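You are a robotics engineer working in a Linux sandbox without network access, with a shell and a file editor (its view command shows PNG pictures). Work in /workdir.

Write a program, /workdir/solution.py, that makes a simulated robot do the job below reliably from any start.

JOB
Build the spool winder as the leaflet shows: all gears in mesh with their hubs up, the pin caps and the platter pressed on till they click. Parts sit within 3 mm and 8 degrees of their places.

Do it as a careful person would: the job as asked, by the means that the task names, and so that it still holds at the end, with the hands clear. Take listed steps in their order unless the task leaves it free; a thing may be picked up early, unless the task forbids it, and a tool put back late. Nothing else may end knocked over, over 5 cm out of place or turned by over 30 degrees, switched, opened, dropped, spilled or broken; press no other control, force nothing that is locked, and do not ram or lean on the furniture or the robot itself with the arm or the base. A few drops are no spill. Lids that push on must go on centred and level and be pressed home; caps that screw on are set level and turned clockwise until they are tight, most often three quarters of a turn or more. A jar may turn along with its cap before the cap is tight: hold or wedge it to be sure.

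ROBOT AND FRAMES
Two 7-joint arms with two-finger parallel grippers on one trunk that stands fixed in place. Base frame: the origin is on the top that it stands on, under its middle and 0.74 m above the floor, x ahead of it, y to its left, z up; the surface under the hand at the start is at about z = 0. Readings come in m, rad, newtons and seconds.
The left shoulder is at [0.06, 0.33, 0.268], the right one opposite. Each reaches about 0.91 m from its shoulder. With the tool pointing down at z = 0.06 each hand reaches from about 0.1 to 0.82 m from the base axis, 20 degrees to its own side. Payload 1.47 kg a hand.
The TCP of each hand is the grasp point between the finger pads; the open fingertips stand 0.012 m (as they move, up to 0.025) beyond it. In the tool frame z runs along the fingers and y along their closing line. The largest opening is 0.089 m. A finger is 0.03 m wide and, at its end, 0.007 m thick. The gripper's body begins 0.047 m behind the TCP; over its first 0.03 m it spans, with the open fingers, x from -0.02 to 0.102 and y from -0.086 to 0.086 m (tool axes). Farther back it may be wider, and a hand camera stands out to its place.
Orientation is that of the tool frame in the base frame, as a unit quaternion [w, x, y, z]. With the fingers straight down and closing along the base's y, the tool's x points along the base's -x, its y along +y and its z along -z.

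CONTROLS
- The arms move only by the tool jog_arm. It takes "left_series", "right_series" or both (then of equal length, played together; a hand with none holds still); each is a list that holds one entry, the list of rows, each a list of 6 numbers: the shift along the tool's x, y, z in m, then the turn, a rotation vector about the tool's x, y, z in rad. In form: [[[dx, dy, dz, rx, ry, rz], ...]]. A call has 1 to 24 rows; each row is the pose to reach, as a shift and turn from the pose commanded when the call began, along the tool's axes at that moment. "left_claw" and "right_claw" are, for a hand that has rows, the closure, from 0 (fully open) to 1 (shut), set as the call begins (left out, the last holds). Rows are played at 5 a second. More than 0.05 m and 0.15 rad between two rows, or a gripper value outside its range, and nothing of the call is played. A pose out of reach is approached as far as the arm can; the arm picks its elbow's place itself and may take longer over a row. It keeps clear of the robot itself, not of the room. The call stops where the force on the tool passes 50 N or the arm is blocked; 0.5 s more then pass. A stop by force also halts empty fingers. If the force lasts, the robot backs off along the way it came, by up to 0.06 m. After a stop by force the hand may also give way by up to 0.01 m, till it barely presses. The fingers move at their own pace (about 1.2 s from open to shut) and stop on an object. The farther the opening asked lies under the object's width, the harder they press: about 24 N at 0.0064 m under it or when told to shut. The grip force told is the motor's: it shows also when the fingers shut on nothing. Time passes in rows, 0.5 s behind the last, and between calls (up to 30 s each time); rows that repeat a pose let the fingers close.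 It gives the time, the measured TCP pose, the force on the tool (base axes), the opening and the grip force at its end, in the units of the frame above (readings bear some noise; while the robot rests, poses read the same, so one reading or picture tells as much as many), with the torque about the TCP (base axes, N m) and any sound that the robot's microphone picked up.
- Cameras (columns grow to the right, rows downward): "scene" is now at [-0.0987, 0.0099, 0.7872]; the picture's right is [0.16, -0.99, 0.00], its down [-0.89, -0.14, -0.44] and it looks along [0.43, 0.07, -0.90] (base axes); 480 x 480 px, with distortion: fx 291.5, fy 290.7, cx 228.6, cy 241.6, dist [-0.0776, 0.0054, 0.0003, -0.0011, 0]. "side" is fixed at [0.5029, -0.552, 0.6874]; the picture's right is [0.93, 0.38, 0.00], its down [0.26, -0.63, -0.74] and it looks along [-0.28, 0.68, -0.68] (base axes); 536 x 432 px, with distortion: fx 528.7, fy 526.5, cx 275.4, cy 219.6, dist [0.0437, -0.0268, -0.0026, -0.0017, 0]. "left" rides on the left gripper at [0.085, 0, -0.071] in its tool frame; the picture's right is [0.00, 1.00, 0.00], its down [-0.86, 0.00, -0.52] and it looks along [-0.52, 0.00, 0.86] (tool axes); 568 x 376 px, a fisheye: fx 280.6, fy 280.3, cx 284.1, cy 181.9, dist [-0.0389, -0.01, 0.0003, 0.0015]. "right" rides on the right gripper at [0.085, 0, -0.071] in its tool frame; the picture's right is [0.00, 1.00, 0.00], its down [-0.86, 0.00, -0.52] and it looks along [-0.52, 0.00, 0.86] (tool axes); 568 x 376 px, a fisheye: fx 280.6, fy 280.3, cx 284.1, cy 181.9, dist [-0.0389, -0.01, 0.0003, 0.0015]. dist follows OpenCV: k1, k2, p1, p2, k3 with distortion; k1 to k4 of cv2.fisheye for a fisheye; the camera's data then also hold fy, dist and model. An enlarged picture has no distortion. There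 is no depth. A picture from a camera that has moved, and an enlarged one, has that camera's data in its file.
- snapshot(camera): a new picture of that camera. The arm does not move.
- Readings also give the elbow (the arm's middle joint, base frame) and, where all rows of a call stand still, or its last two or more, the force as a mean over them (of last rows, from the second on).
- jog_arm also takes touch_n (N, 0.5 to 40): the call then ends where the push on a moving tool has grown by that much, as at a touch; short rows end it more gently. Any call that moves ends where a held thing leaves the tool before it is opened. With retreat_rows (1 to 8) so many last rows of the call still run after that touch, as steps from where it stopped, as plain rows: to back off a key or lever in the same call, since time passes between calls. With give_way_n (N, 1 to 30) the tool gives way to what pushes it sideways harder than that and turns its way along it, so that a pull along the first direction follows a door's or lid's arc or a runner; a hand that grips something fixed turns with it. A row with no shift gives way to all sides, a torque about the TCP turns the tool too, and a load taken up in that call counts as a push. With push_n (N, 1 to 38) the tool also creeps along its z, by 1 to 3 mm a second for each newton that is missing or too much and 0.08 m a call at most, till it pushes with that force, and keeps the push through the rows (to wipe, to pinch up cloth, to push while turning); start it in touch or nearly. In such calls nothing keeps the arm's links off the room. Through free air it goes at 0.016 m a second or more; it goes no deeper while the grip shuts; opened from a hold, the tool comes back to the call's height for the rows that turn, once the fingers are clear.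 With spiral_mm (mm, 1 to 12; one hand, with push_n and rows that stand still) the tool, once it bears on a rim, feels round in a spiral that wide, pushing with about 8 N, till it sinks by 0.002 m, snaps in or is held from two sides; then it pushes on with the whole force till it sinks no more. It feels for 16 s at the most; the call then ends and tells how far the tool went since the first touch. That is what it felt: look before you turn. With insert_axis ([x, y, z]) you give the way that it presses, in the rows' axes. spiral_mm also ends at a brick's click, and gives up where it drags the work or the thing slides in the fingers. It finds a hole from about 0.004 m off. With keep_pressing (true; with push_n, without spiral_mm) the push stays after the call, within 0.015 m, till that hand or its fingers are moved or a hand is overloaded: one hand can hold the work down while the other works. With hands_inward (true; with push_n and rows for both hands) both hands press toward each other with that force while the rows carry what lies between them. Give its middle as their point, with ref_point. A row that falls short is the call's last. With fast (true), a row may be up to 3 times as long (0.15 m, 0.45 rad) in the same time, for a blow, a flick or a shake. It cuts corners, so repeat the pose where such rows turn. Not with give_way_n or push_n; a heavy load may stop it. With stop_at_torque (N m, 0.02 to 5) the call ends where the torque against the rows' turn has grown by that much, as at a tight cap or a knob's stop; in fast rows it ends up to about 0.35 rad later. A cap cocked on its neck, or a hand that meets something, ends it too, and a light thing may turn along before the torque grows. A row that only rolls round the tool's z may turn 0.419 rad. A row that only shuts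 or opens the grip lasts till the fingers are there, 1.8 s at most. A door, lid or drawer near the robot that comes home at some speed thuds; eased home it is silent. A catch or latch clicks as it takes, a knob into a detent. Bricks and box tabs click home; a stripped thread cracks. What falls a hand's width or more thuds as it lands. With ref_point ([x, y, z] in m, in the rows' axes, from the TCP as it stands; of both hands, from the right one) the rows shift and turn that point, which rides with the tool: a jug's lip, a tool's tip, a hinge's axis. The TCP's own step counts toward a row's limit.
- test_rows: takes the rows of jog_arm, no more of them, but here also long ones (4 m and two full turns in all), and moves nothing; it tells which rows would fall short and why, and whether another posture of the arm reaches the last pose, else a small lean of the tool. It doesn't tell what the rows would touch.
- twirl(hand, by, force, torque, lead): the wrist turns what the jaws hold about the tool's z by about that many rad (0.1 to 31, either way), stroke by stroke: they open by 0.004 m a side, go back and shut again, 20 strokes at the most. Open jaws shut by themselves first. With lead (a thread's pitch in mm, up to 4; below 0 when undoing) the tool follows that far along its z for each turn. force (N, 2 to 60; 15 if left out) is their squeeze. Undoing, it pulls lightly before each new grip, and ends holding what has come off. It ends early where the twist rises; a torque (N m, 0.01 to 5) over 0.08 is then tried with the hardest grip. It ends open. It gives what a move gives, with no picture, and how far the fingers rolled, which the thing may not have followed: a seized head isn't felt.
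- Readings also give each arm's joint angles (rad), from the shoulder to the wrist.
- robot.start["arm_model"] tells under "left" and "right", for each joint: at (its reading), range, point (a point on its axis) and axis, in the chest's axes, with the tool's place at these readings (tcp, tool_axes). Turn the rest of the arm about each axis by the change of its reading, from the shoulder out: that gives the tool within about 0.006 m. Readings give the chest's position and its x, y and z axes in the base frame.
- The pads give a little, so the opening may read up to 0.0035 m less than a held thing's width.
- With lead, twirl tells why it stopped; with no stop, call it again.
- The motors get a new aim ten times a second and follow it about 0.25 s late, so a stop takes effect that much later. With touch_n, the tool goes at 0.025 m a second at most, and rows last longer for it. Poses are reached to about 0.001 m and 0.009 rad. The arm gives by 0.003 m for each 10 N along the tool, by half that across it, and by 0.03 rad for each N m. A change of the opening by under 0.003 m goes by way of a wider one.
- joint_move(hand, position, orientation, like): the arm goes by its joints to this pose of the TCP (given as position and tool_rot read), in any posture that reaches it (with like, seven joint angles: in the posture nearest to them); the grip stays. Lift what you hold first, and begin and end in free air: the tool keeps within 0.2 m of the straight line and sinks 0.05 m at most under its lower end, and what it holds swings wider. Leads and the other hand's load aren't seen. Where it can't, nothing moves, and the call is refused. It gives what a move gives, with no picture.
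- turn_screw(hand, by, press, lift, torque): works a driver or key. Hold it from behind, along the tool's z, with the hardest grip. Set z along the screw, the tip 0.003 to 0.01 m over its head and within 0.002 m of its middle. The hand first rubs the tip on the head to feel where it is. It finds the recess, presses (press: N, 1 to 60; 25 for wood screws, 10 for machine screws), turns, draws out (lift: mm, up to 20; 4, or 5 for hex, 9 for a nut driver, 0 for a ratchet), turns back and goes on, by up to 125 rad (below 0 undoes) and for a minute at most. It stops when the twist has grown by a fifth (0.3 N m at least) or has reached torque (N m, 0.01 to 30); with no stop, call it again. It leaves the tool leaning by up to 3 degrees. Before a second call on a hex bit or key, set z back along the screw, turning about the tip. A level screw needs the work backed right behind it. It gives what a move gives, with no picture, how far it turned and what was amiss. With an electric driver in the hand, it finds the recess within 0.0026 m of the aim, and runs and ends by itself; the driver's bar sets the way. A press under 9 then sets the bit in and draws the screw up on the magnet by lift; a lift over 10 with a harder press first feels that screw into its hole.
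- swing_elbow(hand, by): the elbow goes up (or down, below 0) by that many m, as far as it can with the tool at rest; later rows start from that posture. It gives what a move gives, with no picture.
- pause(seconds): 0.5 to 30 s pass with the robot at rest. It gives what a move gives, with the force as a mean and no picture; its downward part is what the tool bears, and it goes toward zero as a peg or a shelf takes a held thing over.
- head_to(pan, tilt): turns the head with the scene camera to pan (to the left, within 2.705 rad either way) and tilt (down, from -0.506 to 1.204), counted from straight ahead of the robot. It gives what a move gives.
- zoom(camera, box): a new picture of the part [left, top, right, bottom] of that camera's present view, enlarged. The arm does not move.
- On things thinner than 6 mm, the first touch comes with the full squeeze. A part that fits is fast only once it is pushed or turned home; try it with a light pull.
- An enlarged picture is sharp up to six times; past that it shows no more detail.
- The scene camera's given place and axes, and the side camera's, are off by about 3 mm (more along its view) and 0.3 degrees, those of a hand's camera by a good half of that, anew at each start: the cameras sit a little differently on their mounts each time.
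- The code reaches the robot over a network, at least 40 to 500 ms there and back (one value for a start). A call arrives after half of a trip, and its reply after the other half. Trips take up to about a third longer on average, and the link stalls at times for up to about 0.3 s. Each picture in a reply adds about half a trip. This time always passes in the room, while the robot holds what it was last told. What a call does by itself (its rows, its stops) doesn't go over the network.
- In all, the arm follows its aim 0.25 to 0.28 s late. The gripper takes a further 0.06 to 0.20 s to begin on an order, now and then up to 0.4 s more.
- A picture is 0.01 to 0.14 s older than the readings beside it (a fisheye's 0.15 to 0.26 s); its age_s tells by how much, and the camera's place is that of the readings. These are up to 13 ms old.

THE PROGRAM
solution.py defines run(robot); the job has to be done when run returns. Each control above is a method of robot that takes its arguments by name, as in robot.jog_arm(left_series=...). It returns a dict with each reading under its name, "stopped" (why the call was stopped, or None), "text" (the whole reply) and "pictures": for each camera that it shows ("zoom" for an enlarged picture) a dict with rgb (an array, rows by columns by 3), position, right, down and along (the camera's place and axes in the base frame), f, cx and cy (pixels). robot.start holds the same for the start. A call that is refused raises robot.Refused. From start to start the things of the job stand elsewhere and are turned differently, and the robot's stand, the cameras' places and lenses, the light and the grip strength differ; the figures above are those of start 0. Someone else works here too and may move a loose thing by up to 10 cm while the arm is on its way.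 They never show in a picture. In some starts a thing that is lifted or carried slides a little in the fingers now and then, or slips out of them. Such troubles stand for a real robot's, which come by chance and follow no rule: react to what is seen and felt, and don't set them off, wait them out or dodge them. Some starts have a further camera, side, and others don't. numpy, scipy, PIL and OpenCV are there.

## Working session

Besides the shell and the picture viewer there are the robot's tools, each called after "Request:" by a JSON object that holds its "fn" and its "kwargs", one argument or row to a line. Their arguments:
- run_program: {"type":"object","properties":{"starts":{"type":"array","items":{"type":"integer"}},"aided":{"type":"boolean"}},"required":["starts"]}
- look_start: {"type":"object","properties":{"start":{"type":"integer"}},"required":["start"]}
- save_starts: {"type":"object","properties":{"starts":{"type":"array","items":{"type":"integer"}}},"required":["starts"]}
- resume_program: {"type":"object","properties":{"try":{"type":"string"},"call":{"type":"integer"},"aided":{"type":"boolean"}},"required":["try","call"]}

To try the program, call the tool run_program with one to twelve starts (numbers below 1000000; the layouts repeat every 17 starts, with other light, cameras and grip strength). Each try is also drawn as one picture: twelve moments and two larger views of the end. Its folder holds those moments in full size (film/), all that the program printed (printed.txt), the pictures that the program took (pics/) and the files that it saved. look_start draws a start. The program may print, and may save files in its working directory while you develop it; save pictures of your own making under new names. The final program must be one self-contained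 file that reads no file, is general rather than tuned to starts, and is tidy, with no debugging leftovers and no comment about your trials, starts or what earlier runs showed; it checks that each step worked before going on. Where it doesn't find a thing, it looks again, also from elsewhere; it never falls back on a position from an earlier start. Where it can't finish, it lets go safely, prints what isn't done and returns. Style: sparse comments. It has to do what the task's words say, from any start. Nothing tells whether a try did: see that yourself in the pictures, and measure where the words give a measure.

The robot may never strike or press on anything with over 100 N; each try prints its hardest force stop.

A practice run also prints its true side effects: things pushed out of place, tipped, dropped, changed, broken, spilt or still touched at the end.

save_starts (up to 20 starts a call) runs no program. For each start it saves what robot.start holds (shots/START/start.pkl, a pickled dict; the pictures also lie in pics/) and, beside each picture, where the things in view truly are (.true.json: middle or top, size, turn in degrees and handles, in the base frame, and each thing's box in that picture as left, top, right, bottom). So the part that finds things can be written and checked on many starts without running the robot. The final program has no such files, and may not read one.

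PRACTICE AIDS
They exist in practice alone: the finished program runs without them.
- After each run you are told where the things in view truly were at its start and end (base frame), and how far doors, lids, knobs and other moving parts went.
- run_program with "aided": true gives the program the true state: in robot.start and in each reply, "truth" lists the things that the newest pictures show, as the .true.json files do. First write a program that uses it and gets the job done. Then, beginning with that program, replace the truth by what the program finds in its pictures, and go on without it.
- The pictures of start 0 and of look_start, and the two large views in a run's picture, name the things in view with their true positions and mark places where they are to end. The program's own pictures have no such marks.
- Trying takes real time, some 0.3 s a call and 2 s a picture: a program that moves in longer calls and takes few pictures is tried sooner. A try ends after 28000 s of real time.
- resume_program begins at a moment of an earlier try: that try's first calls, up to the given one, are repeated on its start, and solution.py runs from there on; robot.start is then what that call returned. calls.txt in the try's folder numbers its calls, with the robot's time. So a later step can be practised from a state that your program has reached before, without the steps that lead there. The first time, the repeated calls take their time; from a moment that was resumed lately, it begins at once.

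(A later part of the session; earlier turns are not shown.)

```bash
cd /workdir && cat src/00_head.py src/10_shapes.py src/20_fit.py
```

```text
"""Builds the spool winder: sun gear, bushes, planets, pin caps, ring gear, platter."""

import re
from collections import namedtuple
from contextlib import suppress
from itertools import islice, product

import cv2
import numpy as np
from scipy.spatial import ConvexHull
from scipy.spatial.distance import cdist
from scipy.spatial.transform import Rotation

MM = 0.001
X, Y, Z = np.eye(3)


class Trouble(Exception):
    """A step did not work."""


class Refusal(Trouble):
    """The robot cannot do what it is asked."""


class Blocked(Refusal):
    """No hand has room at a place."""


# ---------------------------------------------------------------- poses (4 x 4)


def wrap(angle, period=2 * np.pi):
    return (angle + period / 2) % period - period / 2


def norm(v):
    return np.linalg.norm(v, axis=-1)


def heading(angle):
    return np.stack([np.cos(angle), np.sin(angle), np.zeros_like(angle)], -1)


def bearing(v):
    return np.arctan2(v[..., 1], v[..., 0])


def shift(v):
    pose = np.eye(4)
    pose[:3, 3] = v
    return pose


def turn(rotvec):
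    pose = np.eye(4)
    pose[:3, :3] = cv2.Rodrigues(np.asarray(rotvec, float))[0]
    return pose


def turn_about(point, rotvec):
    return shift(point) @ turn(rotvec) @ shift(-point)


def inverse(pose):
    out = np.eye(4)
    out[:3, :3] = pose[:3, :3].T
    out[:3, 3] = -pose[:3, 3] @ pose[:3, :3]
    return out


def apply(pose, points):
    return points @ pose[:3, :3].T + pose[:3, 3]


def origin(pose):
    return pose[:3, 3].copy()


def rotvec_of(pose):
    return Rotation.from_matrix(pose[:3, :3]).as_rotvec()


def yaw_of(pose):
    return bearing(pose[:3, 0])


def tilt_of(pose):
    return np.arccos(np.clip(pose[2, 2], -1, 1))


def upright(point, yaw=0.0):
    return shift(point) @ turn(Z * yaw)


def downward(point, yaw, pitch=0.0):
    """Tool pose with the fingers down and the hand camera on the side that yaw points to."""
    return upright(point, yaw) @ turn(X * np.pi) @ turn(Y * pitch)


# ---------------------------------------------------------------- shapes (given in mm)


def along_line(a, b, step):
    n = max(1, round(norm(b - a) / step))
    points = a + np.outer((np.arange(n) + 0.5) / n, b - a)
    return np.hstack([points, np.tile((b - a) / norm(b - a), (n, 1))])


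class Lathe:
    """A turned solid, from its (radius, height) outline."""

    CELL = 0.1 * MM

    def __init__(self, outline, centre=(0, 0, 0)):
        self.outline = np.array(outline) * MM
        self.centre = np.array(centre, float)
        cells = np.round(self.outline / self.CELL).astype(np.int32)
        section = np.zeros(cells.max(0)[::-1] + 3, np.uint8)
        self.section = cv2.erode(cv2.fillPoly(section, [cells], 1), np.ones((3, 3))) > 0
        self.section[0] = False

    def edges(self, eye, step):
        eye, found = eye - self.centre, []
        for (r, z), (r1, z1) in zip(self.outline, np.roll(self.outline, -1, 0)):
            if r > 0:
                a = np.linspace(0, 2 * np.pi, max(16, round(2 * np.pi * r / step)), endpoint=False)
                found.append(np.hstack([heading(a) * r + Z * z, heading(a + np.pi / 2)]))
            if z1 > z and r > 0:
                cos = (r + (r1 - r) * (eye[2] - z) / (z1 - z)) / (norm(eye[:2]) + 1e-9)
                for side in (1, -1) if abs(cos) < 1 else ():
                    out = heading(bearing(eye) + side * np.arccos(cos))
                    found.append(along_line(out * r + Z * z, out * r1 + Z * z1, step))
        return np.vstack(found) + np.r_[self.centre, 0, 0, 0]

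    def contains(self, points):
        points = (points - self.centre) / self.CELL
        row = np.clip(points[:, 2] + 0.5, 0, self.section.shape[0] - 1)
        column = np.minimum(np.hypot(points[:, 0], points[:, 1]) + 0.5, self.section.shape[1] - 1)
        return self.section[row.astype(int), column.astype(int)]


class Block:
    """A convex solid, repeated count times round the z axis."""

    def __init__(self, corners, count=1):
        hull = ConvexHull(np.array(list(corners)) * MM)
        self.planes, self.pitch = np.unique(hull.equations.round(6), axis=0), 2 * np.pi / count
        sharp = [
            hull.points[np.intersect1d(hull.simplices[i], hull.simplices[j])]
            for i, neighbours in enumerate(hull.neighbors)
            for j in neighbours
            if i < j and hull.equations[i, :3] @ hull.equations[j, :3] < 0.8
        ]
        self.lines = [apply(turn(Z * k * self.pitch), line) for k in range(count) for line in sharp]
        self.samples = {}

    def edges(self, _eye, step):
        if step not in self.samples:
            self.samples[step] = np.vstack([along_line(a, b, step) for a, b in self.lines])
        return self.samples[step]

    def contains(self, points):
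        folded = heading(wrap(bearing(points), self.pitch)) * norm(points[:, :2])[:, None] + points * Z
        return (folded @ self.planes[:, :3].T + self.planes[:, 3] < -0.05 * MM).all(1)


class Slab:
    """A square block with a rounded rim, which shows a sharp edge only where it turns from the eye."""

    def __init__(self, half, height, rounding):
        self.core, self.rounding = np.array([half - rounding, 0, height - rounding]), rounding

    def edges(self, eye, step):
        found = []
        for side in (turn(Z * k * np.pi / 2) for k in range(4)):
            sight = self.core - apply(inverse(side), eye)
            if sight[0] > -self.rounding:
                middle = self.core + self.rounding * np.cross(sight, Y) / norm(sight[::2])
                found.append(along_line(*apply(side, middle + np.outer((-1, 1), Y * self.core[0])), step))
        return np.vstack(found)

    def contains(self, points):
        return (abs(points) < self.core[[0, 0, 2]] + self.rounding / 2).all(1)


class Shape:
    """A rigid thing that stands on z = 0 and looks the same after a turn by pitch.

    bulk lists the (radius, height) of cylinders that enclose it. hold tells how it is gripped: the
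    width between the pads, the height of the fingertips and their distance from its axis.
    """

    def __init__(self, name, pieces, bulk, hold, count=0):
        self.name, self.pieces, self.bulk = name, pieces, np.array(bulk) * MM
        self.radius, self.height = self.bulk.max(0)
        self.grip_width, self.grip_height, self.grip_offset = np.array(hold) * MM
        self.pitch = 2 * np.pi / count if count else 0.0
        self.middle = Z * self.height / 2
        self.reach = np.hypot(self.radius, self.height / 2)
        self.is_small = self.radius < 0.03

    def members(self, pose):
        return [(self, pose)]

    def lowest(self, pose):
        return pose[2, 3] + (self.bulk @ (-norm(pose[:2, 2]), min(pose[2, 2], 0))).min()

    def edges(self, pose, eye, screens=()):
        """Points and tangents, in the shape's frame, of the edges that show from eye."""
        local = apply(inverse(pose), eye)
        edges = np.vstack([piece.edges(local, min(self.radius / 12, 2.5 * MM)) for piece in self.pieces])
        for shape, at in [(self, pose), *screens]:
            edges = edges[~shape.hides(at, apply(pose, edges[:, :3]), eye)]
        return edges

    def hides(self, pose, points, eye):
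        points, eye = apply(inverse(pose), points), apply(inverse(pose), eye)
        rays = (eye - points) / norm(eye - points)[:, None]
        nearest = ((self.middle - points) * rays).sum(1)
        hidden = norm(points + rays * np.maximum(nearest, 0)[:, None] - self.middle) < self.reach
        depth = np.maximum(nearest[hidden, None] - self.reach, 0.3 * MM) + 2 * self.reach * np.linspace(0, 1, 60) ** 1.5
        probes = (points[hidden, None] + rays[hidden, None] * depth[..., None]).reshape(-1, 3)
        inside = (probes[:, 2] > 0) & (probes[:, 2] < self.height) & (norm(probes[:, :2]) < self.radius)
        inside[inside] = np.any([piece.contains(probes[inside]) for piece in self.pieces], 0)
        hidden[hidden] = inside.reshape(depth.shape).any(1)
        return hidden


class Assembly(Shape):
    """A shape together with the (shape, pose) of the things fitted to it, whose edges count less."""

    def __init__(self, carrier, fitted):
        vars(self).update(vars(carrier))
        self.parts = [(carrier, np.eye(4)), *fitted]

    def members(self, pose):
        return [(shape, pose @ at) for shape, at in self.parts]

    def edges(self, pose, eye, screens=()):
        found, members = [], self.members(pose)
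        for k, (shape, at) in enumerate(self.parts):
            edges = shape.edges(pose @ at, eye, [*screens, *members[:k], *members[k + 1:]])[::5 if k else 1]
            found.append(np.hstack([apply(at, edges[:, :3]), edges[:, 3:] @ at[:3, :3].T]))
        return np.vstack(found)


def crown(bore, radius, height, bevel):
    return [(radius, height - bevel), (radius - bevel, height), (bore + bevel, height), (bore, height - bevel)]


def tube(bore, radius, height, bevel):
    return Lathe([(bore, 0), (radius, 0), *crown(bore, radius, height, bevel)])


def teeth(flank, count, eaves, ridge):
    """Teeth with a roof-shaped top, from the (radius, half width) points of a flank."""
    corners = [(r, side * w, z) for r, w in flank for side in (1, -1) for z in (0, eaves)]
    return Block(corners + [(flank[0][0], 0, ridge), (flank[-1][0], 0, ridge)], count)


def gear(name, bore, hub):
    body = Lathe([(bore, 0), (11.6, 0), (11.6, 8.3), (10.9, 9), (hub, 9), *crown(bore, hub, 19, 0.7)])
    pieces = [body, teeth([(10.5, 1), (14.8, 1.4), (17.25, 0.45)], 12, 7.3, 9.1)]
    return Shape(name, pieces, [(17.25, 9), (hub, 19)], (2 * hub, 11, 0), 12)


DECK, DECK_HALF, PIN_TOP = 54 * MM, 66 * MM, 81 * MM
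PINS = heading(np.radians([60, 180, 300])) * 30 * MM

BASE = Shape("base", [Slab(DECK_HALF, DECK, 2 * MM), Lathe([(0, 54), (2.5, 54), (2.5, 70.6), (1.5, 72), (0, 72)]),
                      *[Lathe([(0, 54), (4, 54), (4, 79), (2.7, 81), (0, 81)], pin) for pin in PINS]],
             [(94, 54), (34, 81)], (18, 76, 0), 1)
SUN = gear("sun gear", 2.85, 8)
PLANET = gear("planet gear", 6.35, 10.5)
BUSH = Shape("bush", [tube(4.4, 5.9, 20, 0.4)], [(6, 20)], (12, 10, 0))
CAP = Shape("pin cap", [Lathe([(0, 7), (4.4, 7), (4.4, 0), (9, 0), (9, 8.75), (9, 10.75), (8, 12), (0, 12)])],
            [(9, 12)], (18, 3, 0))
RING = Shape("ring gear", [tube(47.9, 53.6, 34, 0.7), teeth([(43.15, 1.2), (48.2, 2.15)], 36, 8.2, 10.75)],
             [(54, 34)], (8, 20, 49.5), 36)
PLATTER = Shape("platter", [Lathe([(43.75, 6.5), (61, 6.5), (61, 9), (43.75, 9)]),
                            Lathe([(0, 9), (25, 9), (25, 40), (20.7, 48), (0, 48)]),
                            Block(product((20, 45), (-5, 5), (6.5, 9)), 6)],
                [(61, 9), (25, 48)], (50, 18, 0), 6)


# ---------------------------------------------------------------- fitting shapes to pictures

CONTRAST = 0.1


class View:
    """An enlarged picture; screens are the (shape, pose) of things that may hide others in it."""

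    def __init__(self, picture, pose, screens=()):
        self.rgb, self.pose, self.screens = np.asarray(picture["rgb"]), pose, list(screens)
        self.focal, self.centre = picture["f"], np.array([picture["cx"], picture["cy"]])
        self.log = np.log(self.rgb.astype(np.float32) + 12)
        self.slopes = {}

    def project(self, points):
        local = apply(inverse(self.pose), points)
        return local[..., :2] / np.maximum(local[..., 2:], MM) * self.focal + self.centre

    def on_level(self, pixels, z):
        """Where the rays through these pixels meet the height z."""
        flat = (np.asarray(pixels, float) - self.centre) / self.focal
        rays = np.concatenate([flat, np.ones_like(flat[..., :1])], -1) @ self.pose[:3, :3].T
        return origin(self.pose) + rays * (z - self.pose[2, 3]) / np.minimum(rays[..., 2:], -1e-3)

    def shows(self, pixels, border=4):
        return ((pixels > border) & (pixels < np.array(self.rgb.shape[1::-1]) - 1 - border)).all(-1)

    def pixel_size(self, point):
        return max(apply(inverse(self.pose), point)[2], 0.02) / self.focal

    def shrunk(self, scale):
        rgb = cv2.resize(self.rgb, None, fx=scale, fy=scale, interpolation=cv2.INTER_AREA)
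        cx, cy = (self.centre + 0.5) * scale - 0.5
        return View({"rgb": rgb, "f": self.focal * scale, "cx": cx, "cy": cy}, self.pose, self.screens)

    def slope(self, blur):
        """Colour gradient along columns and rows, scaled to the height of a step edge."""
        if blur not in self.slopes:
            smooth = cv2.GaussianBlur(self.log, (0, 0), blur)
            self.slopes[blur] = [cv2.Sobel(smooth, -1, *d, scale=0.31 * np.hypot(blur, 1)) for d in ((1, 0), (0, 1))]
        return self.slopes[blur]

    def outline(self, shape, pose):
        """The visible edge points of a shape, with their pixels and their normals in the picture."""
        edges = shape.edges(pose, origin(self.pose), [s for s in self.screens if not same_thing(s, shape, pose)])
        pixels = self.project(apply(pose, edges[:, :3]))
        ahead = self.project(apply(pose, edges[:, :3] + 0.1 * MM * edges[:, 3:])) - pixels
        normals = ahead[:, ::-1] * [1, -1] / (norm(ahead)[:, None] + 1e-12)
        seen = self.shows(pixels)
        return edges[seen, :3], pixels[seen], normals[seen]

    def exposure(self, shape, pose):
        """The share of a shape's outline that is neither hidden by others nor outside the picture."""
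        return len(self.outline(shape, pose)[0]) / max(len(shape.edges(pose, origin(self.pose))), 1)


def same_thing(screen, shape, pose):
    return any(screen[0] is kind and norm(origin(screen[1] - at)) < 1.4 * kind.radius for kind, at in shape.members(pose))


def camera_pose(picture):
    pose = shift(picture["position"])
    pose[:3, :3] = Rotation.from_matrix(np.array([picture[k] for k in ("right", "down", "along")]).T).as_matrix()
    return pose


def sample(image, pixels):
    return cv2.remap(image, pixels.astype(np.float32), None, cv2.INTER_LINEAR)


def search(view, shape, pose, span, swing=0.0, ways=(X, Y)):
    """The pose within span along two ways, and within swing about its axis, whose outline fits best."""
    size = view.pixel_size(origin(pose))
    blur = round(max(1.2, span / size / 10), 1)
    gx, gy = view.slope(blur)
    power = (gx * gx + gy * gy).sum(2) + CONTRAST**2
    lie = np.dstack([(gx * gx - gy * gy).sum(2) / power, 2 * (gx * gy).sum(2) / power])
    steps = np.linspace(-span, span, 2 * int(np.ceil(span / size / blur)) + 1)
    moves = np.array(list(product(steps, steps)))
    turns = int(min(8, np.ceil(swing * shape.radius / size / blur / 1.5)))
    best = (-1, pose)
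    for angle in np.linspace(-swing, swing, 2 * turns + 1):
        trial = pose @ turn(Z * angle)
        points, pixels, normals = view.outline(shape, trial)
        if len(points) < 20:
            continue
        flow = np.array([view.project(apply(trial, points) + way * MM) - pixels for way in ways]) / MM
        seen = sample(lie, pixels + np.tensordot(moves, flow, 1))
        wanted = np.stack([normals[:, 0] ** 2 - normals[:, 1] ** 2, 2 * normals.prod(1)], 1)
        scores = seen.reshape(len(moves), -1) @ wanted.ravel().astype(np.float32) / len(points)
        if scores.max() > best[0]:
            best = (scores.max(), shift(moves[scores.argmax()] @ np.array(ways)) @ trial)
    if blur > 2.5:
        return search(view, shape, best[1], 2 * blur * size, min(swing, 3 * blur * size / shape.radius), ways)
    return best[1]


def match_edges(view, shape, pose, reach):
    """Pairs each outline point with the picture's nearest edge; the weights tell how clear that is."""
    points, pixels, normals = view.outline(shape, pose)
    if len(points) < 20:
        return points, pixels, normals, np.zeros(len(points))
    offsets = np.arange(-reach - 0.5, reach + 1, 0.5)
    gx, gy = (sample(g, pixels[:, None] + normals[:, None] * offsets[:, None]) for g in view.slope(1.0))
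    nx, ny = normals.T[:, :, None, None]
    across, along = norm(gx * nx + gy * ny), norm(gx * ny - gy * nx)[:, 1:-1]
    before, here, after = across[:, :-2], across[:, 1:-1], across[:, 2:]
    clear = np.maximum(here**2 - 4 * along**2, 0) / (here**2 + CONTRAST**2) * (here >= before) * (here > after)
    peak = offsets[1:-1] + 0.25 * np.clip((after - before) / np.maximum(2 * here - before - after, 1e-6), -1, 1)
    pick = np.arange(len(points)), (clear * np.exp(-1.5 * (peak / reach) ** 2)).argmax(1)
    return points, pixels + normals * peak[pick][:, None], normals, clear[pick]


def refine(view, shape, pose, spread):
    """Least-squares fit; spread tells how far the pose may be off along and about x, y and z.

    Returns the pose and the share of the outline that lies on edges.
    """
    pivot, x = apply(pose, shape.middle), np.zeros(6)

    def posed(x):
        move = x * spread
        return shift(move[:3]) @ turn_about(pivot, move[3:]) @ pose

    def misses(x):
        return ((view.project(apply(posed(x), points)) - pixels) * normals).sum(1)

    for reach in (4, 3, 2, 2):
        points, pixels, normals, clear = match_edges(view, shape, posed(x), reach)
        for _ in range(3):
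            miss = misses(x)
            slopes = np.array([misses(x + 0.01 * unit) - miss for unit in np.eye(6)]) / 0.01
            weighted = slopes * clear / (1 + (3 * miss / reach) ** 2) / 10
            x = x - np.linalg.solve(weighted @ slopes.T + np.eye(6), weighted @ miss + x)
    return posed(x), (clear * np.exp(-0.5 * (misses(x) / 1.2) ** 2)).sum() / max(len(clear), 20)


def leeway(shape, across=3 * MM, height=0.0, tilt=0.0):
    return np.array([across, across, height, tilt, tilt, 0.1 if shape.pitch else 0])


def locate(view, shape, pose, span, swing=None, height=0.3 * MM):
    """Finds a resting thing near a pose; returns its pose and the quality of the fit."""
    pose = search(view, shape, pose, span, shape.pitch / 2 if swing is None else swing)
    return refine(view, shape, pose, leeway(shape, height=height))


def onto(level, shape, pose, eye):
    """Moves a pose along the line of sight till the part rests on a level."""
    sight = apply(pose, shape.middle) - eye
    return shift(sight * (level - shape.lowest(pose)) / sight[2]) @ pose


def locate_fallen(view, shape, middle):
    """Finds a part that may lie in any way: many starts in a coarse picture, the best of them in finer ones."""
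    tilts = np.linspace(0, np.pi if shape.is_small else 1.0, 9 if shape.is_small else 5)
    poses = [upright(middle, yaw) @ turn(Y * tilt) @ shift(-shape.middle)
             for tilt in tilts for yaw in np.linspace(0, 2 * np.pi, 1 + round(15 * np.sin(tilt)), endpoint=False)]
    scale = 24 * view.pixel_size(middle) / shape.reach
    coarse = view.shrunk(scale)
    poses = [search(coarse, shape, pose, shape.reach / 2, shape.pitch / 3) for pose in poses]
    for finer, count in ((1, 16), (1.5, 10), (2.5, 6), (4, 1)):
        level = view.shrunk(min(scale * finer, 1))
        fits = [refine(level, shape, pose, np.repeat([0.02, 0.2], 3)) for pose in poses]
        fits = sorted(((pose, quality * level.exposure(shape, pose) ** 0.5) for pose, quality in fits), key=lambda fit: -fit[1])
        poses = [pose for pose, _ in fits[:count]]
    return fits[0]
```

```bash
cd /workdir && cat src/30_kin.py src/40_arm.py src/45_find.py
```

```text
# ---------------------------------------------------------------- the arms' build

SHOULDERS = {"left": np.array([0.06, 0.33, 0.268]), "right": np.array([0.06, -0.33, 0.268])}
AHEAD = np.array([0.35, 0.2, 0])
UPPER_ARM, FOREARM, HAND = np.array([[0.0525, 0, 0.293], [-0.0775, 0, 0.3425], [-0.076, 0, 0.2468]])
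LOWEST = np.array([-3.054, -2.025, -3.054, -0.052, -3.054, -1.658, -3.054])
HIGHEST = np.array([3.054, 2.059, 3.054, 3.159, 3.054, 3.107, 3.054])
CAMERA = shift([0.085, 0, -0.071]) @ turn(-Y * 0.5436) @ turn(Z * np.pi / 2)
PARKED = np.array([0, -0.7, 0, 1.7, 0, 1.6, 0])
ASIDE = np.array([-0.9, -0.2, 0, 1.2, 0, 1.0, 0])
WIDEST = 0.089
REARMOST = -0.12  # joint_move does not take an elbow behind this
LINK_BALLS = [MM * np.array([(0, -70, 0, 62)]),
              MM * np.array([(0, -55, 70, 62), (0, 0, 110, 62), (10, 0, 200, 62), (52, 0, 293, 66)]),
              MM * np.array([(0, 72, 0, 68), (-55, 58, 45, 60), (-77, 0, 100, 58), (-77, 0, 180, 52),
                             (-77, 0, 260, 58), (-77, 0, 342, 68)]),
              MM * np.array([(-76, 0, -10, 57), (-76, 0, 60, 52)])]


def fingertip(opening):
    """How far the fingertips stand beyond the TCP."""
    return np.interp(opening, [0, 0.02, 0.05, 0.07, WIDEST], [0.0245, 0.024, 0.0215, 0.0175, 0.012])


def postures(shoulder, pose):
    """Joint angles that reach a tool pose, a row for each way to swing the wrist round; nan if there are none."""
    swing, branch = np.array(list(product(np.radians(np.arange(-140, 141, 20)), (1, -1)))).T
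    q7 = wrap(bearing(origin(pose) - shoulder) - bearing(pose[:3, 1]) - np.pi / 2 + swing)
    wrist = Rotation.from_matrix(pose[:3, :3]) * Rotation.from_rotvec(np.outer(np.pi - q7, Z))
    span = origin(pose) - wrist.apply(HAND) - shoulder
    cos4 = (norm(span) ** 2 - norm(UPPER_ARM) ** 2 - norm(FOREARM) ** 2) / (2 * norm(UPPER_ARM) * norm(FOREARM))
    q4 = np.arccos(np.clip(cos4, -1, 1)) + np.arctan2(*UPPER_ARM[::2]) - np.arctan2(*FOREARM[::2])
    in_forearm = Rotation.from_rotvec(np.outer(-q4, Y)).apply(UPPER_ARM) + FOREARM
    in_wrist = wrist.inv().apply(span)
    cos6 = in_forearm[:, 2] / norm(in_wrist[:, ::2])
    q6 = wrap(np.arctan2(-in_wrist[:, 0], in_wrist[:, 2]) + branch * np.arccos(np.clip(cos6, -1, 1)))
    q5 = wrap(bearing(in_forearm) - bearing(Rotation.from_rotvec(np.outer(q6, Y)).apply(in_wrist)))
    upper = (wrist * Rotation.from_euler("YZY", -np.c_[q6, q5, q4])).as_matrix()
    lean = np.where(upper[:, 2, :1] > 0, -1, 1)
    q2 = lean[:, 0] * np.arccos(np.clip(upper[:, 2, 2], -1, 1))
    q = np.c_[bearing(lean * upper[:, :, 2]), q2, -bearing(-lean * upper[:, 2]), q4, q5, q6, q7]
    beyond = ((q < LOWEST + 0.06) | (q > HIGHEST - 0.06)).any(1) | (shoulder[0] + upper[:, 0] @ UPPER_ARM < REARMOST)
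    q[(abs(cos4) > 1) | (abs(cos6) > 1) | beyond] = np.nan
    return q


def hand_balls(opening):
    """Balls (x, y, z, radius) that cover the hand, in the tool's frame."""
    y, tip = opening / 2 / MM, fingertip(opening) / MM
    half = [(x, y + 4, tip - z, 4.5) for x in (-11, 0, 11) for z in (4, 14, 25, 36)]
    half += [(0, y + 7.5, tip - z, 8) for z in (15, 27, 39)]
    half += [(0, y + 22, tip - 55, 16), (0, 43 + 0.62 * y, -58, 16), (0, 22, -84, 36), (0, 18, -130, 42),
             (89, 10, -83, 24), (50, 10, -115, 22), (-32, 10, -101, 28)]
    return np.vstack([half, np.multiply(half, [1, -1, 1, 1])]) * MM


def links(shoulder, q):
    """Poses (posture, 4, 4) of the turret, the upper arm, the forearm, the wrist and the tool."""
    turret = Rotation.from_euler("Z", q[:, :1])
    upper = turret * Rotation.from_euler("YZ", q[:, 1:3])
    fore = upper * Rotation.from_euler("Y", q[:, 3:4])
    wrist = fore * Rotation.from_euler("ZY", q[:, 4:6])
    tool = wrist * Rotation.from_euler("Z", q[:, 6:] - np.pi)
    poses = np.tile(shift(shoulder), (5, len(q), 1, 1))
    poses[..., :3, :3] = [frame.as_matrix() for frame in (turret, upper, fore, wrist, tool)]
    poses[2:, :, :3, 3] += np.cumsum([upper.apply(UPPER_ARM), fore.apply(FOREARM), wrist.apply(HAND)], 0)
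    return poses


def tool_pose(shoulder, joints):
    return links(shoulder, joints[None])[-1, 0]


def arm_balls(shoulder, q, hand):
    """Centres (posture, ball, xyz) and radii of balls that cover an arm, from the shoulder out."""
    balls = [*LINK_BALLS, hand]
    centres = [link[:, None, :3, 3] + b[:, :3] @ link[:, :3, :3].swapaxes(1, 2) for link, b in zip(links(shoulder, q), balls)]
    return np.concatenate(centres, 1), np.vstack(balls)[:, 3]


def strain(q):
    """How awkward postures are: near a joint's limit, stretched out, or with wrist or elbow swung aside."""
    limits = np.exp(-np.minimum(q - LOWEST, HIGHEST - q) / 0.15).sum(-1)
    aside = np.sin(q[:, 4]) ** 2 + abs(q[:, 4]) + (np.sin(q[:, 1]) * q[:, 2]) ** 2
    return 3 * limits + 4 * np.exp(-(q[:, 3] - 0.4) / 0.2) + aside


def legs(start, end):
    """Stops on a joint path; the forearm rolls in short moves, since the wrist may pass its dead point."""
    return np.linspace(start, end, 2 + int(abs(end - start)[4] / 0.4))


def is_direct(shoulder, stops):
    """Whether joint_move goes straight from stop to stop, without a detour or a posture of its own."""
    for start, end in zip(stops, stops[1:]):
        elbow, _, tool = links(shoulder, np.linspace(start, end, 12))[2:, :, :3, 3]
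        stray = cdist(tool, np.linspace(tool[0], tool[-1], 20)).min(1).max()
        if stray > 0.16 or tool[:, 2].min() < tool[[0, -1], 2].min() - 0.03 or elbow[-1, 0] < REARMOST:
            return False
    return True


# ---------------------------------------------------------------- obstacles, as distances from points


def outside(excess):
    return norm(np.maximum(excess, 0)) + np.minimum(excess.max(-1), 0)


def post(foot, radius, height):
    return lambda p: outside(np.stack([norm(p[..., :2] - foot[:2]) - radius, p[..., 2] - foot[2] - height], -1))


def box(pose, low, high):
    def distance(p):
        local = apply(inverse(pose), p)
        return outside(np.maximum(low - local, local - high))
    return distance


def enclosure(low, high):
    return lambda p: np.minimum(p - low, high - p).min(-1)


def cluster(centres, radii):
    return lambda p: (cdist(p.reshape(-1, 3), centres) - radii).min(1).reshape(p.shape[:-1])


def column(shoulder):
    return post(shoulder * (1, 1, 0), 0.07, 0.34)


def resting_arm(shoulder, joints):
    centres, radii = arm_balls(shoulder, joints[None], np.array([(0.02, 0, -0.07, 0.11)]))
    return [column(shoulder), cluster(centres[0], radii)]


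def own_gaps(shoulder, centres, radii):
    """Distances of an arm's balls from its own column and upper arm."""
    inner = len(LINK_BALLS[0]) + len(LINK_BALLS[1]) - 1
    apart = (norm(centres[:, :, None] - centres[:, None, :inner]) - radii[:inner]).min(-1)
    distances = np.minimum(column(shoulder)(centres), apart + 0.01)
    distances[:, :inner + 5] = 1
    return distances


MAST = [post(np.zeros(3), 0.05, 0.08), box(np.eye(4), (-0.1, -0.025, 0.085), (0.076, 0.025, 0.105)),
        box(np.eye(4), (-0.2, -0.025, 0.1), (0.02, 0.025, 0.7)), box(np.eye(4), (-0.25, -0.08, 0.7), (0, 0.08, 1))]
TABLE = box(np.eye(4), (-1, -2, -1), (2, 2, 0))


# ---------------------------------------------------------------- cameras and arms


class Link:
    """The robot's controls; clicked tells whether the last part heard has snapped on."""

    def __init__(self, robot):
        self.robot, self.start, self.clicked = robot, robot.start, False

    def call(self, control, **arguments):
        try:
            reply = getattr(self.robot, control)(**arguments)
        except self.robot.Refused as refusal:
            raise Refusal(f"{control} was refused: {refusal}") from None
        for sound in re.findall("snap|pop", str(reply.get("heard"))):
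            self.clicked = sound == "snap"
        return reply


class Camera:
    def __init__(self, link, name):
        self.link, self.name, self.lens = link, name, link.start["pictures"][name]
        self.pose = camera_pose(self.lens)

    def frame(self, point, radius):
        """The box of the camera's picture that holds a ball, or None if its middle is out of view."""
        local = apply(inverse(self.pose), point)
        angle = np.arctan2(norm(local[:2]), local[2])
        spread = angle if self.lens.get("model") == "fisheye" else np.tan(angle)
        spread *= 1 + self.lens.get("dist", [0])[0] * spread**2
        middle = self.lens["f"] * spread * heading(bearing(local))[:2] + (self.lens["cx"], self.lens["cy"])
        half = self.lens["f"] * radius / (norm(local) if self.lens.get("model") == "fisheye" else local[2])
        size = np.shape(self.lens["rgb"])[1::-1]
        if angle > 1.1 or (middle < 0).any() or (middle > size).any():
            return None
        return [int(v) for v in (*np.maximum(middle - half, 0), *np.minimum(middle + half, size))]

    def look(self, point, radius, screens=()):
        frame = self.frame(point, radius)
        if frame is None:
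            raise Refusal(f"the {self.name} camera does not see the place")
        picture = self.link.call("zoom", camera=self.name, box=frame)["pictures"]["zoom"]
        pose = camera_pose(picture)
        pose[:3, 3] = origin(self.pose)
        return View(picture, pose, screens)


class Arm:
    """One arm. It holds the part load at the pose grasp in the tool's frame, with the opening grip (0 once lost)."""

    def __init__(self, link, side):
        self.link, self.side, self.camera = link, side, Camera(link, side)
        self.shoulder = SHOULDERS[side]
        self.senses = np.array([-1, 1, -1, 1, -1, 1, -1]) if side == "left" else np.ones(7)
        self.rest = ASIDE if side == "left" else PARKED
        self.load = self.grasp = self.grip = None
        self.height_errors = []
        self.read(link.start)
        self.aim = self.pose

    def read(self, reply):
        self.pose = shift(reply[f"{self.side}_position"])
        self.pose[:3, :3] = Rotation.from_quat(np.roll(reply[f"{self.side}_tool_rot"], -1)).as_matrix()
        self.joints = self.senses * reply[f"{self.side}_joint angles"]
        self.opening = reply[f"{self.side}_gripper_width"]
        self.stopped = reply["stopped"]
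        self.place_camera()
        if self.load and self.opening < self.grip - 4 * MM:
            self.grip, self.aim = 0, self.pose
            raise Trouble(f"the {self.load.shape.name} slipped out of the fingers")

    def place_camera(self):
        self.camera.pose = shift(-Z * np.median(self.height_errors or 0)) @ self.pose @ CAMERA

    def swing(self, joints):
        goal = tool_pose(self.shoulder, joints)
        quaternion = np.roll(Rotation.from_matrix(goal[:3, :3]).as_quat(), 1)
        self.read(self.link.call("joint_move", hand=self.side, position=origin(goal).tolist(),
                                 orientation=quaternion.tolist(), like=(self.senses * joints).tolist()))
        self.aim = goal if self.is_at(goal) else self.pose
        self.expect(goal)
        if norm(np.diff(links(self.shoulder, np.array([joints, self.joints]))[..., 3], axis=1)).max() > 0.04:
            raise Refusal(f"the {self.side} arm took another posture")

    def jog(self, goal=None, step=0.03, rest=0, opening=None, **options):
        """Goes straight to a pose, then stands still for some rows."""
        goal = self.aim if goal is None else goal
        way = inverse(self.aim) @ goal
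        row = np.r_[origin(way), rotvec_of(way)]
        count = int(np.clip(np.ceil(max(norm(row[:3]) / step, norm(row[3:]) / 0.1)), 1, 24 - rest))
        options[f"{self.side}_series"] = [[(row * min(1, (k + 1) / count)).tolist() for k in range(count + rest)]]
        if opening is not None:
            options[f"{self.side}_claw"] = float(np.clip(1 - opening / WIDEST, 0, 1))
        self.read(self.link.call("jog_arm", **options))
        self.aim = goal if self.is_at(goal) and not self.stopped and "push_n" not in options else self.pose

    def move(self, goal, **options):
        self.jog(goal, **options)
        if not self.stopped and not self.is_at(goal):
            self.jog(goal, **options)
        self.expect(goal)

    def is_at(self, goal):
        miss = inverse(goal) @ self.pose
        return norm(origin(miss)) < 4 * MM and norm(rotvec_of(miss)) < 0.04

    def expect(self, goal):
        if not self.is_at(goal):
            raise Trouble(f"the {self.side} arm met something") if self.stopped else Refusal("a pose is out of reach")

    def fingers(self):
        """Shape and pose of the fingers, for what they hide."""
        half = self.opening / 2 / MM
        pads = Block([(half + x, y, z) for x, z in ((0.5, -1), (10, -1), (24, 60), (0.5, 60)) for y in (-15, 15)], 2)
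        pose = self.pose @ shift(Z * fingertip(self.opening)) @ turn(X * np.pi) @ turn(Z * np.pi / 2)
        return Shape("fingers", [pads], [(half + 30, 60)], (0, 0, 0)), pose


# ---------------------------------------------------------------- finding things

PAINT = {SUN: (41, 65, 0.6, 1), PLANET: (5, 28, 0.65, 1), RING: (208, 235, 0.55, 1), PLATTER: (105, 160, 0.4, 1),
         BUSH: (15, 120, 0.3, 1), CAP: (0, 360, 0, 0.3)}  # ranges of hue and saturation


def top_view(view, middle, radius, cell):
    """The points of a level square, with x along the rows, and the colours that the picture has there."""
    steps = np.arange(-radius, radius, cell)
    points = middle + steps[:, None, None] * X + steps[:, None] * Y
    return points, cv2.blur(sample(view.rgb, view.project(points)), (3, 3))


def warmth(rgb):
    return np.log((rgb[..., 0] + 1.0) / (rgb[..., 2] + 1.0))


def painted(shape, rgb):
    """Masks of where a top view may show a shape; grey has two, for a cold and for a warm light."""
    hue, saturation, value = cv2.split(cv2.cvtColor(rgb.astype(np.float32), cv2.COLOR_RGB2HSV))
    if shape is BASE:
        built = painted(RING, rgb)[0] | painted(PLATTER, rgb)[0]
        return [built | (abs(warmth(rgb) - cast) < 0.17) & (saturation < 0.3) & (value > 20) for cast in (-0.07, 0.13)]
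    low, high, pale, deep = PAINT[shape]
    mask = (low <= hue) & (hue <= high) & (pale <= saturation) & (saturation <= deep) & (value > 10)
    if shape in (BUSH, CAP):
        blue = (rgb[..., 2] + 5.0) / (cv2.medianBlur(rgb[..., 2], 45) + 5.0)
        mask &= blue < 0.7 if shape is BUSH else blue > 1.2
    return [mask]


def spots(view, shape, middle, radius):
    """Places on a level where there is a new patch of a shape's colour and size, the likeliest first."""
    cell = MM if shape.is_small else 3 * MM
    lift, size = (Z * DECK, 1.15 * DECK_HALF) if shape is BASE else (shape.middle, shape.reach)
    points, rgb = top_view(view, middle + lift, radius, cell)
    new = np.ones(points.shape[:2], np.float32)
    for other, pose in view.screens:
        if other is shape or shape is BUSH and other.is_small:
            new[covered(view, other, pose, points)] = 0
    new = cv2.erode(new, np.ones((5, 5)))
    steps = np.arange(-int(1.4 * size / cell), int(1.4 * size / cell) + 1) * cell / size
    inner, outer = (np.hypot(steps[:, None], steps) < r for r in (1, 1.4))
    kernel = (2.0 * inner - outer) / inner.sum()
    score = np.max([cv2.filter2D(mask * new, -1, kernel) for mask in painted(shape, rgb)], 0)
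    while score.max() > (0.3 if shape in (BASE, CAP) else 0.12):
        point = points.reshape(-1, 3)[score.argmax()]
        score[norm(points - point) < 1.5 * size] = 0
        if view.shows(view.project(point), 0.7 * size / view.pixel_size(point)):
            yield point - lift


def covered(view, shape, pose, points):
    """Which points of a top view show a thing that is at this pose."""
    eye = origin(view.pose)
    return shape.hides(pose, (2 * points - eye).reshape(-1, 3), eye).reshape(points.shape[:2])


def has_paint(view, shape, pose):
    points, rgb = top_view(view, apply(pose, shape.middle), 2.2 * shape.reach, MM)
    inside = covered(view, shape, pose, points)
    return painted(shape, rgb)[0][inside].sum() > 0.3 * inside.sum()


def patches(mask, points, least):
    """The points of each connected patch of a mask that has some cells at least, the largest first."""
    count, labels = cv2.connectedComponents(cv2.morphologyEx(mask.astype(np.uint8), cv2.MORPH_OPEN, np.ones((3, 3))))
    found = [points[labels == k] for k in range(1, count)]
    return sorted((patch for patch in found if len(patch) >= least), key=len, reverse=True)


class Room:
    """What bounds the work: the walls, the leaflets behind the mat, other work on its right and what is unseen."""

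    def __init__(self, view):
        points, rgb = top_view(view, AHEAD, 0.62, 2.5 * MM)
        x, y, seen = points[..., 0], points[..., 1], view.shows(view.project(points))
        blue, brown = np.percentile(warmth(rgb)[(x > 0) & (x < 0.5) & (abs(y - 0.1) < 0.3)], (20, 85))
        tone = (warmth(rgb) - blue) / (brown - blue + 1e-9)
        rows = np.flatnonzero(((tone < 0.2) & seen & (x > 0))[:, abs(y[0] - 0.1) < 0.3].mean(1) > 0.4)
        across = np.median(tone[rows[len(rows) // 3:]], 0) if len(rows) else np.zeros(len(y))
        wood = y[0, across > 0.72]
        if not (wood < AHEAD[1]).any() or not (wood > AHEAD[1]).any():
            raise Trouble("the mat was not found")
        self.near, self.far = x[rows[[0, -1]], 0]
        self.right, self.left = wood[wood < AHEAD[1]].max(), wood[wood > AHEAD[1]].min()
        fall = (across[:-6] - across[6:]) * (y[0, :-6] > self.left)
        self.wall = y[0, 3 + np.argmax(fall > 0.6 * fall.max())] - 5 * MM
        self.obstacles = [enclosure((-0.45, -0.8, -1), (self.far + 0.19, self.wall, 2)),
                          box(np.eye(4), (self.far, -2, 0), (2, self.right - 0.15, 0.33)),
                          box(np.eye(4), (self.near, -2, 0), (2, self.right - 0.2, 0.1))]

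        clutter = (tone < 0.72) & (y < self.wall - 0.02) & seen
        self.obstacles += map(leaflet, patches(clutter & (abs(x - self.far - 0.07) < 0.063), points, 600))
        beside = (y < self.right - 0.06) & (x > self.near + 0.01) & (x < self.far - 0.01) & seen
        if beside.any():
            odd = norm(np.log((rgb + 5.0) / (np.median(rgb[beside], 0) + 5))) > 0.6
            self.obstacles += [cluster(patch[::7] + Z * 0.025, 0.015) for patch in patches(beside & odd, points, 12)]

    def is_free(self, point):
        """Whether a part of this kit may lie there."""
        fixed = [*self.obstacles, MAST[0], *map(column, SHOULDERS.values())]
        return point[1] > self.right - 0.12 and all(obstacle(point + Z * 0.015) > 5 * MM for obstacle in fixed)


def leaflet(patch):
    """The obstacle that a sheet makes which stands on the near edge of a patch and leans away."""
    foot = patch[patch[:, 0] < patch[:, 0].min() + 0.045]
    return box(shift(X * foot[:, 0].min()) @ turn(Y * 0.55), (0, foot[:, 1].min(), 0), (0.3, foot[:, 1].max(), 0.33))
```

```bash
cd /workdir && cat src/50_bench.py src/60_survey.py
```

```text
# ---------------------------------------------------------------- what stands where, and ways round it

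HOVER = 0.17

Stance = namedtuple("Stance", "cost arm goal joints opening")


def above(goal):
    return goal @ shift(-Z * max(HOVER - goal[2, 3], 0.03))


def cheapest(stances):
    return min(stances, key=lambda stance: stance.cost)


def nearest(poses, pose):
    return min(poses, key=lambda other: norm(origin(other) - origin(pose)) + 0.05 * abs(other - pose)[:3, :3].sum())


class Part:
    def __init__(self, shape, pose):
        self.shape, self.pose = shape, pose

    def middle(self):
        return apply(self.pose, self.shape.middle)

    def stands(self):
        return tilt_of(self.pose) < 0.1 and self.pose[2, 3] < 5 * MM

    def is_overturned(self):
        return self.shape.is_small and tilt_of(self.pose) > 1.1

    def width(self):
        return 2 * self.shape.radius if self.is_overturned() else self.shape.grip_width

    def obstacles(self):
        if self.shape is BASE:
            deck = box(self.pose, (-DECK_HALF, -DECK_HALF, 0), (DECK_HALF, DECK_HALF, DECK))
            knob = box(self.pose, (0, 0.028, 0), (DECK_HALF + 12 * MM, 0.052, 0.045))
            return [deck, knob] + [post(pin, 4 * MM, PIN_TOP) for pin in apply(self.pose, PINS)]
        if tilt_of(self.pose) > 0.2:
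            return [cluster([self.middle()], self.shape.reach)]
        return [post(origin(self.pose), radius, height) for radius, height in self.shape.bulk]

    def distance(self, points):
        return np.min([obstacle(points) for obstacle in self.obstacles()], 0)


class Bench:
    """The arms and the things on the table. The poses of fitted parts are kept in the base's frame."""

    def __init__(self, link):
        self.link, self.arms = link, [Arm(link, side) for side in SHOULDERS]
        self.base, self.loose, self.fitted = None, [], []
        self.random, self.whim = np.random.default_rng(0), 0.0
        self.latest, self.snags = None, []
        # Until the room is seen, the arms stay high and within their own width.
        self.bounds = [enclosure((-0.45, -0.8, -1), (2, 0.49, 2)), box(np.eye(4), (0.45, -2, 0), (2, 2, 0.28))]

    def things(self):
        built = [Part(part.shape, self.base.pose @ part.pose) for part in self.fitted]
        return self.loose + built + ([self.base] if self.base else [])

    def other(self, arm):
        return self.arms[arm is self.arms[0]]

    def gaps(self, arm, q, hand, ignore=None):
        """The room (obstacle, posture) left round an arm, in units of a comfortable distance."""
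        obstacles = [TABLE, *MAST, *self.bounds, *resting_arm(self.other(arm).shoulder, self.other(arm).rest)]
        obstacles += [thing.distance for thing in self.things() if thing is not ignore]
        centres, radii = arm_balls(arm.shoulder, q, hand)
        distances = np.array([own_gaps(arm.shoulder, centres, radii)] + [obstacle(centres) for obstacle in obstacles])
        return ((distances - radii) / (3 * MM + radii / 4)).min(-1)

    def stance(self, arm, goals, opening, ignore=None):
        """The easiest of some tool poses to come down to, with the joint angles from which to do so."""
        options = []
        for goal in goals:
            low, high = postures(arm.shoulder, goal), postures(arm.shoulder, above(goal))
            options += [(goal, a, b) for a, b in zip(low, high) if abs(a - b)[3:].max() < 1]
        if not options:
            return Stance(np.inf, arm, None, None, opening)
        goals, low, high = map(np.array, zip(*options))
        cost = strain(low) + strain(high) + 0.1 * norm(high - arm.joints) + self.whim * self.random.random(len(goals))
        cost += 4 * np.arccos(np.minimum(-goals[:, 2, 2], 1))
        for snag in self.snags:
            cost += 15 * (snag.arm is arm) * np.exp(-norm((high - snag.joints) * [2, 2, 2, 2, 2, 2, 0.3]) ** 2)
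        for q in (low, high):
            left = np.isfinite(cost)
            if left.any():
                gaps = self.gaps(arm, q[left], hand_balls(opening), ignore)
                cost[left] += np.where(gaps > 0, 6 * np.exp(-abs(gaps)), np.inf).sum(0)
        return Stance(cost.min(), arm, goals[cost.argmin()], high[cost.argmin()], opening)

    def easiest(self, goals, opening, ignore=None):
        return cheapest(self.stance(arm, goals, opening, ignore) for arm in self.arms)

    def route(self, arm, goal, direct):
        """Postures that lead clear of everything to a goal; ways grow at random from both ends till they meet."""
        hand = hand_balls(arm.opening)
        if arm.load:
            rim = heading(np.arange(12) * np.pi / 6) * max(arm.load.shape.radius - 0.01, 0) + Z * 0.01
            hand = np.vstack([hand, np.c_[apply(arm.grasp, rim), np.full(12, 0.012)]])
        needed = np.minimum(self.gaps(arm, np.array([arm.joints, goal]), hand).min(1) - 0.1, 1)

        def clear(a, b):
            path = np.linspace(a, b, 3 + int(abs(a - b).max() / 0.06))
            return is_direct(arm.shoulder, legs(a, b)) and (self.gaps(arm, path, hand).min(1) > needed).all()

        if direct and clear(arm.joints, goal):
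            return [goal]
        outward, inward = [[arm.joints]], [[goal]]
        for attempt in range(600):
            ways, others = (outward, inward) if attempt % 2 else (inward, outward)
            blend = self.random.dirichlet([1, 1, 1]) @ [arm.joints, goal, PARKED]
            via = np.clip(blend + self.random.normal(0, min(attempt / 150, 0.8), 7), LOWEST + 0.2, HIGHEST - 0.2)
            way, other = (min(side, key=lambda way: norm(way[-1] - via) + len(way) / 2) for side in (ways, others))
            via = way[-1] + (via - way[-1]) * self.random.choice([1, 0.3])
            if clear(way[-1], via):
                ways.append([*way, via])
                if clear(other[-1], via):
                    return [*way, via, *other[::-1]][::1 if ways is outward else -1][1:]
        raise Refusal(f"no way was found for the {arm.side} arm")

    def travel(self, arm, goal):
        refused = []
        while len(refused) < 5 and sum(np.allclose(joints, goal) for joints in refused) < 2:
            route = self.route(arm, goal, direct=not refused)
            try:
                for stop in route:
                    for joints in legs(arm.joints, stop)[1:]:
                        before = arm.joints
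                        arm.swing(joints)
                return
            except Refusal:
                refused.append(joints)
            except Trouble:
                if not arm.load or arm.grip:
                    arm.swing(before)
                raise
        raise Refusal(f"the {arm.side} arm declines the way")

    def park(self, arm, joints):
        if abs(arm.joints - joints).max() > 0.3:
            self.travel(arm, joints)

    def approach(self, stance):
        if not np.isfinite(stance.cost):
            raise Blocked("no hand can get at the place")
        other = self.other(stance.arm)
        self.park(other, other.rest)
        self.latest = stance
        self.travel(stance.arm, stance.joints)


# ---------------------------------------------------------------- looking

KIT = [BASE, PLATTER, RING, SUN, *[PLANET] * 3, *[CAP] * 3, *[BUSH] * 3]
SURE = {BASE: 0.4, PLATTER: 0.3, RING: 0.28, SUN: 0.2, PLANET: 0.2, CAP: 0.36, BUSH: 0.3}  # quality of a true fit
TILE = 0.18
TILES = [AHEAD + (x, y, 0) for y in (-0.13, 0.13, -0.39, 0.39) for x in (0.09, -0.19)]


class Scene(Bench):
    """Keeps what is known of the bench in step with the pictures."""

    def __init__(self, link):
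        super().__init__(link)
        self.cameras = [Camera(link, name) for name in ("scene", "side") if name in link.start["pictures"]]
        self.cameras[1:1] = [arm.camera for arm in self.arms]
        self.room, self.base_known, self.fall = None, False, None

    def look(self, camera, point, radius):
        screens = [(thing.shape, thing.pose) for thing in (self.things() if self.base_known else self.loose)]
        for arm in self.arms:
            screens += [arm.fingers()] + ([(arm.load.shape, arm.pose @ arm.grasp)] if arm.load else [])
        return camera.look(point, radius, screens)

    def missing(self):
        known = [part.shape for part in self.loose + self.fitted + [arm.load for arm in self.arms if arm.load]]
        known += [BASE] * self.base_known
        return [shape for shape in SURE if known.count(shape) < KIT.count(shape)]

    def stand_back(self):
        for arm in sorted(self.arms, key=lambda arm: arm.pose[2, 3]):
            self.park(arm, PARKED)

    def see_room(self):
        self.stand_back()
        self.room = Room(self.cameras[0].look(AHEAD, 0.6))
        self.bounds = self.room.obstacles

    def survey(self):
        """Looks for what is missing: from afar, then with the arms drawn back, then from close by.

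        A part that fell is only looked for from close by, where it shows which way up it lies.
        """
        fall, self.fall = None if self.fall is None else origin(self.fall) * (1, 1, 0), None
        if fall is None:
            self.scan_table()
        if fall is None and self.missing():
            self.stand_back()
            for arm, opening in zip(self.arms, (WIDEST, 0)):
                if not arm.load:
                    arm.jog(opening=opening)
            self.scan_table()
        places = [origin(self.base.pose), *TILES] if self.base else TILES
        for middle in places if fall is None else sorted([fall, *places], key=lambda place: norm(place - fall)):
            if self.missing():
                with suppress(Refusal):
                    self.hunt(middle)

    def hunt(self, middle):
        """Brings a hand's camera over a part of the table and takes in what is missing, however it lies."""
        goals = [downward(middle + Z * 0.25 + heading(yaw) * 0.06, yaw) for yaw in np.arange(8) * np.pi / 4]
        stance = cheapest(self.stance(arm, goals, arm.opening) for arm in self.arms)
        self.approach(stance)
        camera = stance.arm.camera
        if not self.base_known:
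            self.scan(camera, middle, TILE, [BASE])
        view = self.look(camera, middle, TILE)
        for shape in self.missing() if self.base_known else ():
            for point in islice(filter(self.room.is_free, spots(view, shape, middle, TILE)), 5):
                on_deck = view.on_level(view.project(point + shape.middle), DECK + 0.01 + shape.height / 2)
                if shape in self.missing():
                    self.inspect(camera, shape, on_deck if self.base.distance(on_deck) < 0.045 else point + shape.middle)

    def inspect(self, camera, shape, middle):
        view = self.look(camera, middle, min(3 * shape.reach, 0.12))
        pose, quality = locate_fallen(view, shape, middle)
        if quality < SURE[shape] + 0.06 or not has_paint(view, shape, pose):
            return
        if shape is BUSH and pose[2, 2] < 0:
            pose = pose @ turn_about(shape.middle, X * np.pi)
        if tilt_of(pose) < 0.08:
            pose = upright(origin(pose), yaw_of(pose))
        for level in (0, DECK):
            if abs(shape.lowest(pose) - level + 3 * MM) < 8 * MM:
                pose = onto(level, shape, pose, origin(view.pose))
        part = Part(shape, pose)
        twins = [thing for thing in self.things() if thing.shape is shape]
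        if shape.lowest(pose) > -MM and all(norm(twin.middle() - part.middle()) > 0.9 * shape.reach for twin in twins):
            self.loose.append(part)

    def scan_table(self):
        for camera, middle in product(self.cameras, [None, *TILES]):
            with suppress(Trouble):
                if middle is None and not self.base_known:
                    self.scan(camera, AHEAD, 0.45, [BASE])
                elif middle is not None and self.missing():
                    self.scan(camera, middle, TILE)

    def scan(self, camera, middle, radius, shapes=SURE):
        """Takes in the missing things that a camera shows on a part of the table."""
        view = self.look(camera, middle, radius)
        for shape in shapes:
            for point in spots(view, shape, middle, radius) if shape in self.missing() else ():
                if shape in self.missing() and self.has_room(shape, point):
                    with suppress(Trouble):
                        self.identify(camera, view, shape, point)

    def has_room(self, shape, point):
        others = self.things() if self.base_known else self.loose
        gaps = [thing.distance(point + Z * 5 * MM) for thing in others if thing.shape.radius >= shape.radius]
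        return self.room.is_free(point) and min(gaps, default=1) > shape.radius / 2

    def identify(self, camera, view, shape, point):
        """Checks by its outline, and then in a closer picture, that a patch of colour is the thing sought."""
        pose, quality = locate(view, shape, upright(point), 10 * MM + shape.radius / (3 if shape is RING else 7), min(shape.pitch / 2, np.pi / 4))
        if quality < 0.6 * SURE[shape]:
            return
        view = self.look(camera, apply(pose, shape.middle), max(1.3 * shape.reach, 0.1 * norm(origin(view.pose) - point)))
        if shape is BASE:
            fits = [locate(view, self.assembly(), pose @ turn(Z * k * np.pi / 2), 2 * MM, 0.03) for k in range(4)]
            pose, quality = max(fits, key=lambda fit: fit[1])
        else:
            pose, quality = locate(view, shape, pose, 2 * MM)
        if quality < SURE[shape] or view.exposure(shape, pose) < 0.5 or not self.has_room(shape, origin(pose)):
            return
        pose[2, 3] = point[2]
        if shape is BASE:
            self.base, self.base_known = Part(shape, pose), True
        else:
            self.loose.append(Part(shape, pose))

    def assembly(self):
        return Assembly(BASE, [(part.shape, part.pose) for part in self.fitted if part.shape in (CAP, RING, PLATTER)])

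    def see_part(self, arm, part, span):
        view = self.look(arm.camera, part.middle(), part.shape.reach + span + 8 * MM)
        pose, quality = locate(view, part.shape, part.pose, span)
        if quality < 0.8 * SURE[part.shape]:
            self.loose.remove(part)
            raise Trouble(f"the {part.shape.name} is no longer where it was")
        pose[2, 3] = part.pose[2, 3]
        part.pose = pose

    def see_base(self, arm, span):
        """Measures the base from close by; its known height also tells how high the camera sits."""
        view = self.look(arm.camera, apply(self.base.pose, Z * DECK), 0.1 + span)
        pose, quality = locate(view, self.assembly(), self.base.pose, span, 0.04, 2 * MM)
        if quality < 0.8 * SURE[BASE]:
            self.base_known = False
            raise Trouble("the base is no longer where it was")
        arm.height_errors.append(np.median(arm.height_errors or 0) + pose[2, 3])
        arm.place_camera()
        view.pose[2, 3], pose[2, 3] = arm.camera.pose[2, 3], 0
        self.base.pose = refine(view, self.assembly(), pose, leeway(BASE))[0]
        for part in self.fitted:
            if part.shape in (SUN, PLANET):
                pose, quality = locate(view, part.shape, self.base.pose @ part.pose, MM)
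                if quality > SURE[part.shape]:
                    part.pose = inverse(self.base.pose) @ pose
        return view

    def see_load(self, arm, slide=3 * MM):
        """Measures the load in the fingers; its height is in doubt only if it has shifted in the picture."""
        shape, before = arm.load.shape, arm.pose @ arm.grasp
        view = self.look(arm.camera, apply(before, shape.middle), shape.reach + 12 * MM)
        pose = search(view, shape, before, 7 * MM, shape.pitch / 4)
        pose, quality = refine(view, shape, pose, leeway(shape, tilt=0.02))
        if slide and (norm(origin(pose - before)) > 0.7 * MM or quality < SURE[shape]):
            pose, quality = refine(view, shape, pose, leeway(shape, slide, slide, 0.1))
        if quality < 0.45 * SURE[shape]:
            raise Trouble(f"the {shape.name} does not sit in the fingers as it did")
        arm.grasp = inverse(arm.pose) @ pose
```

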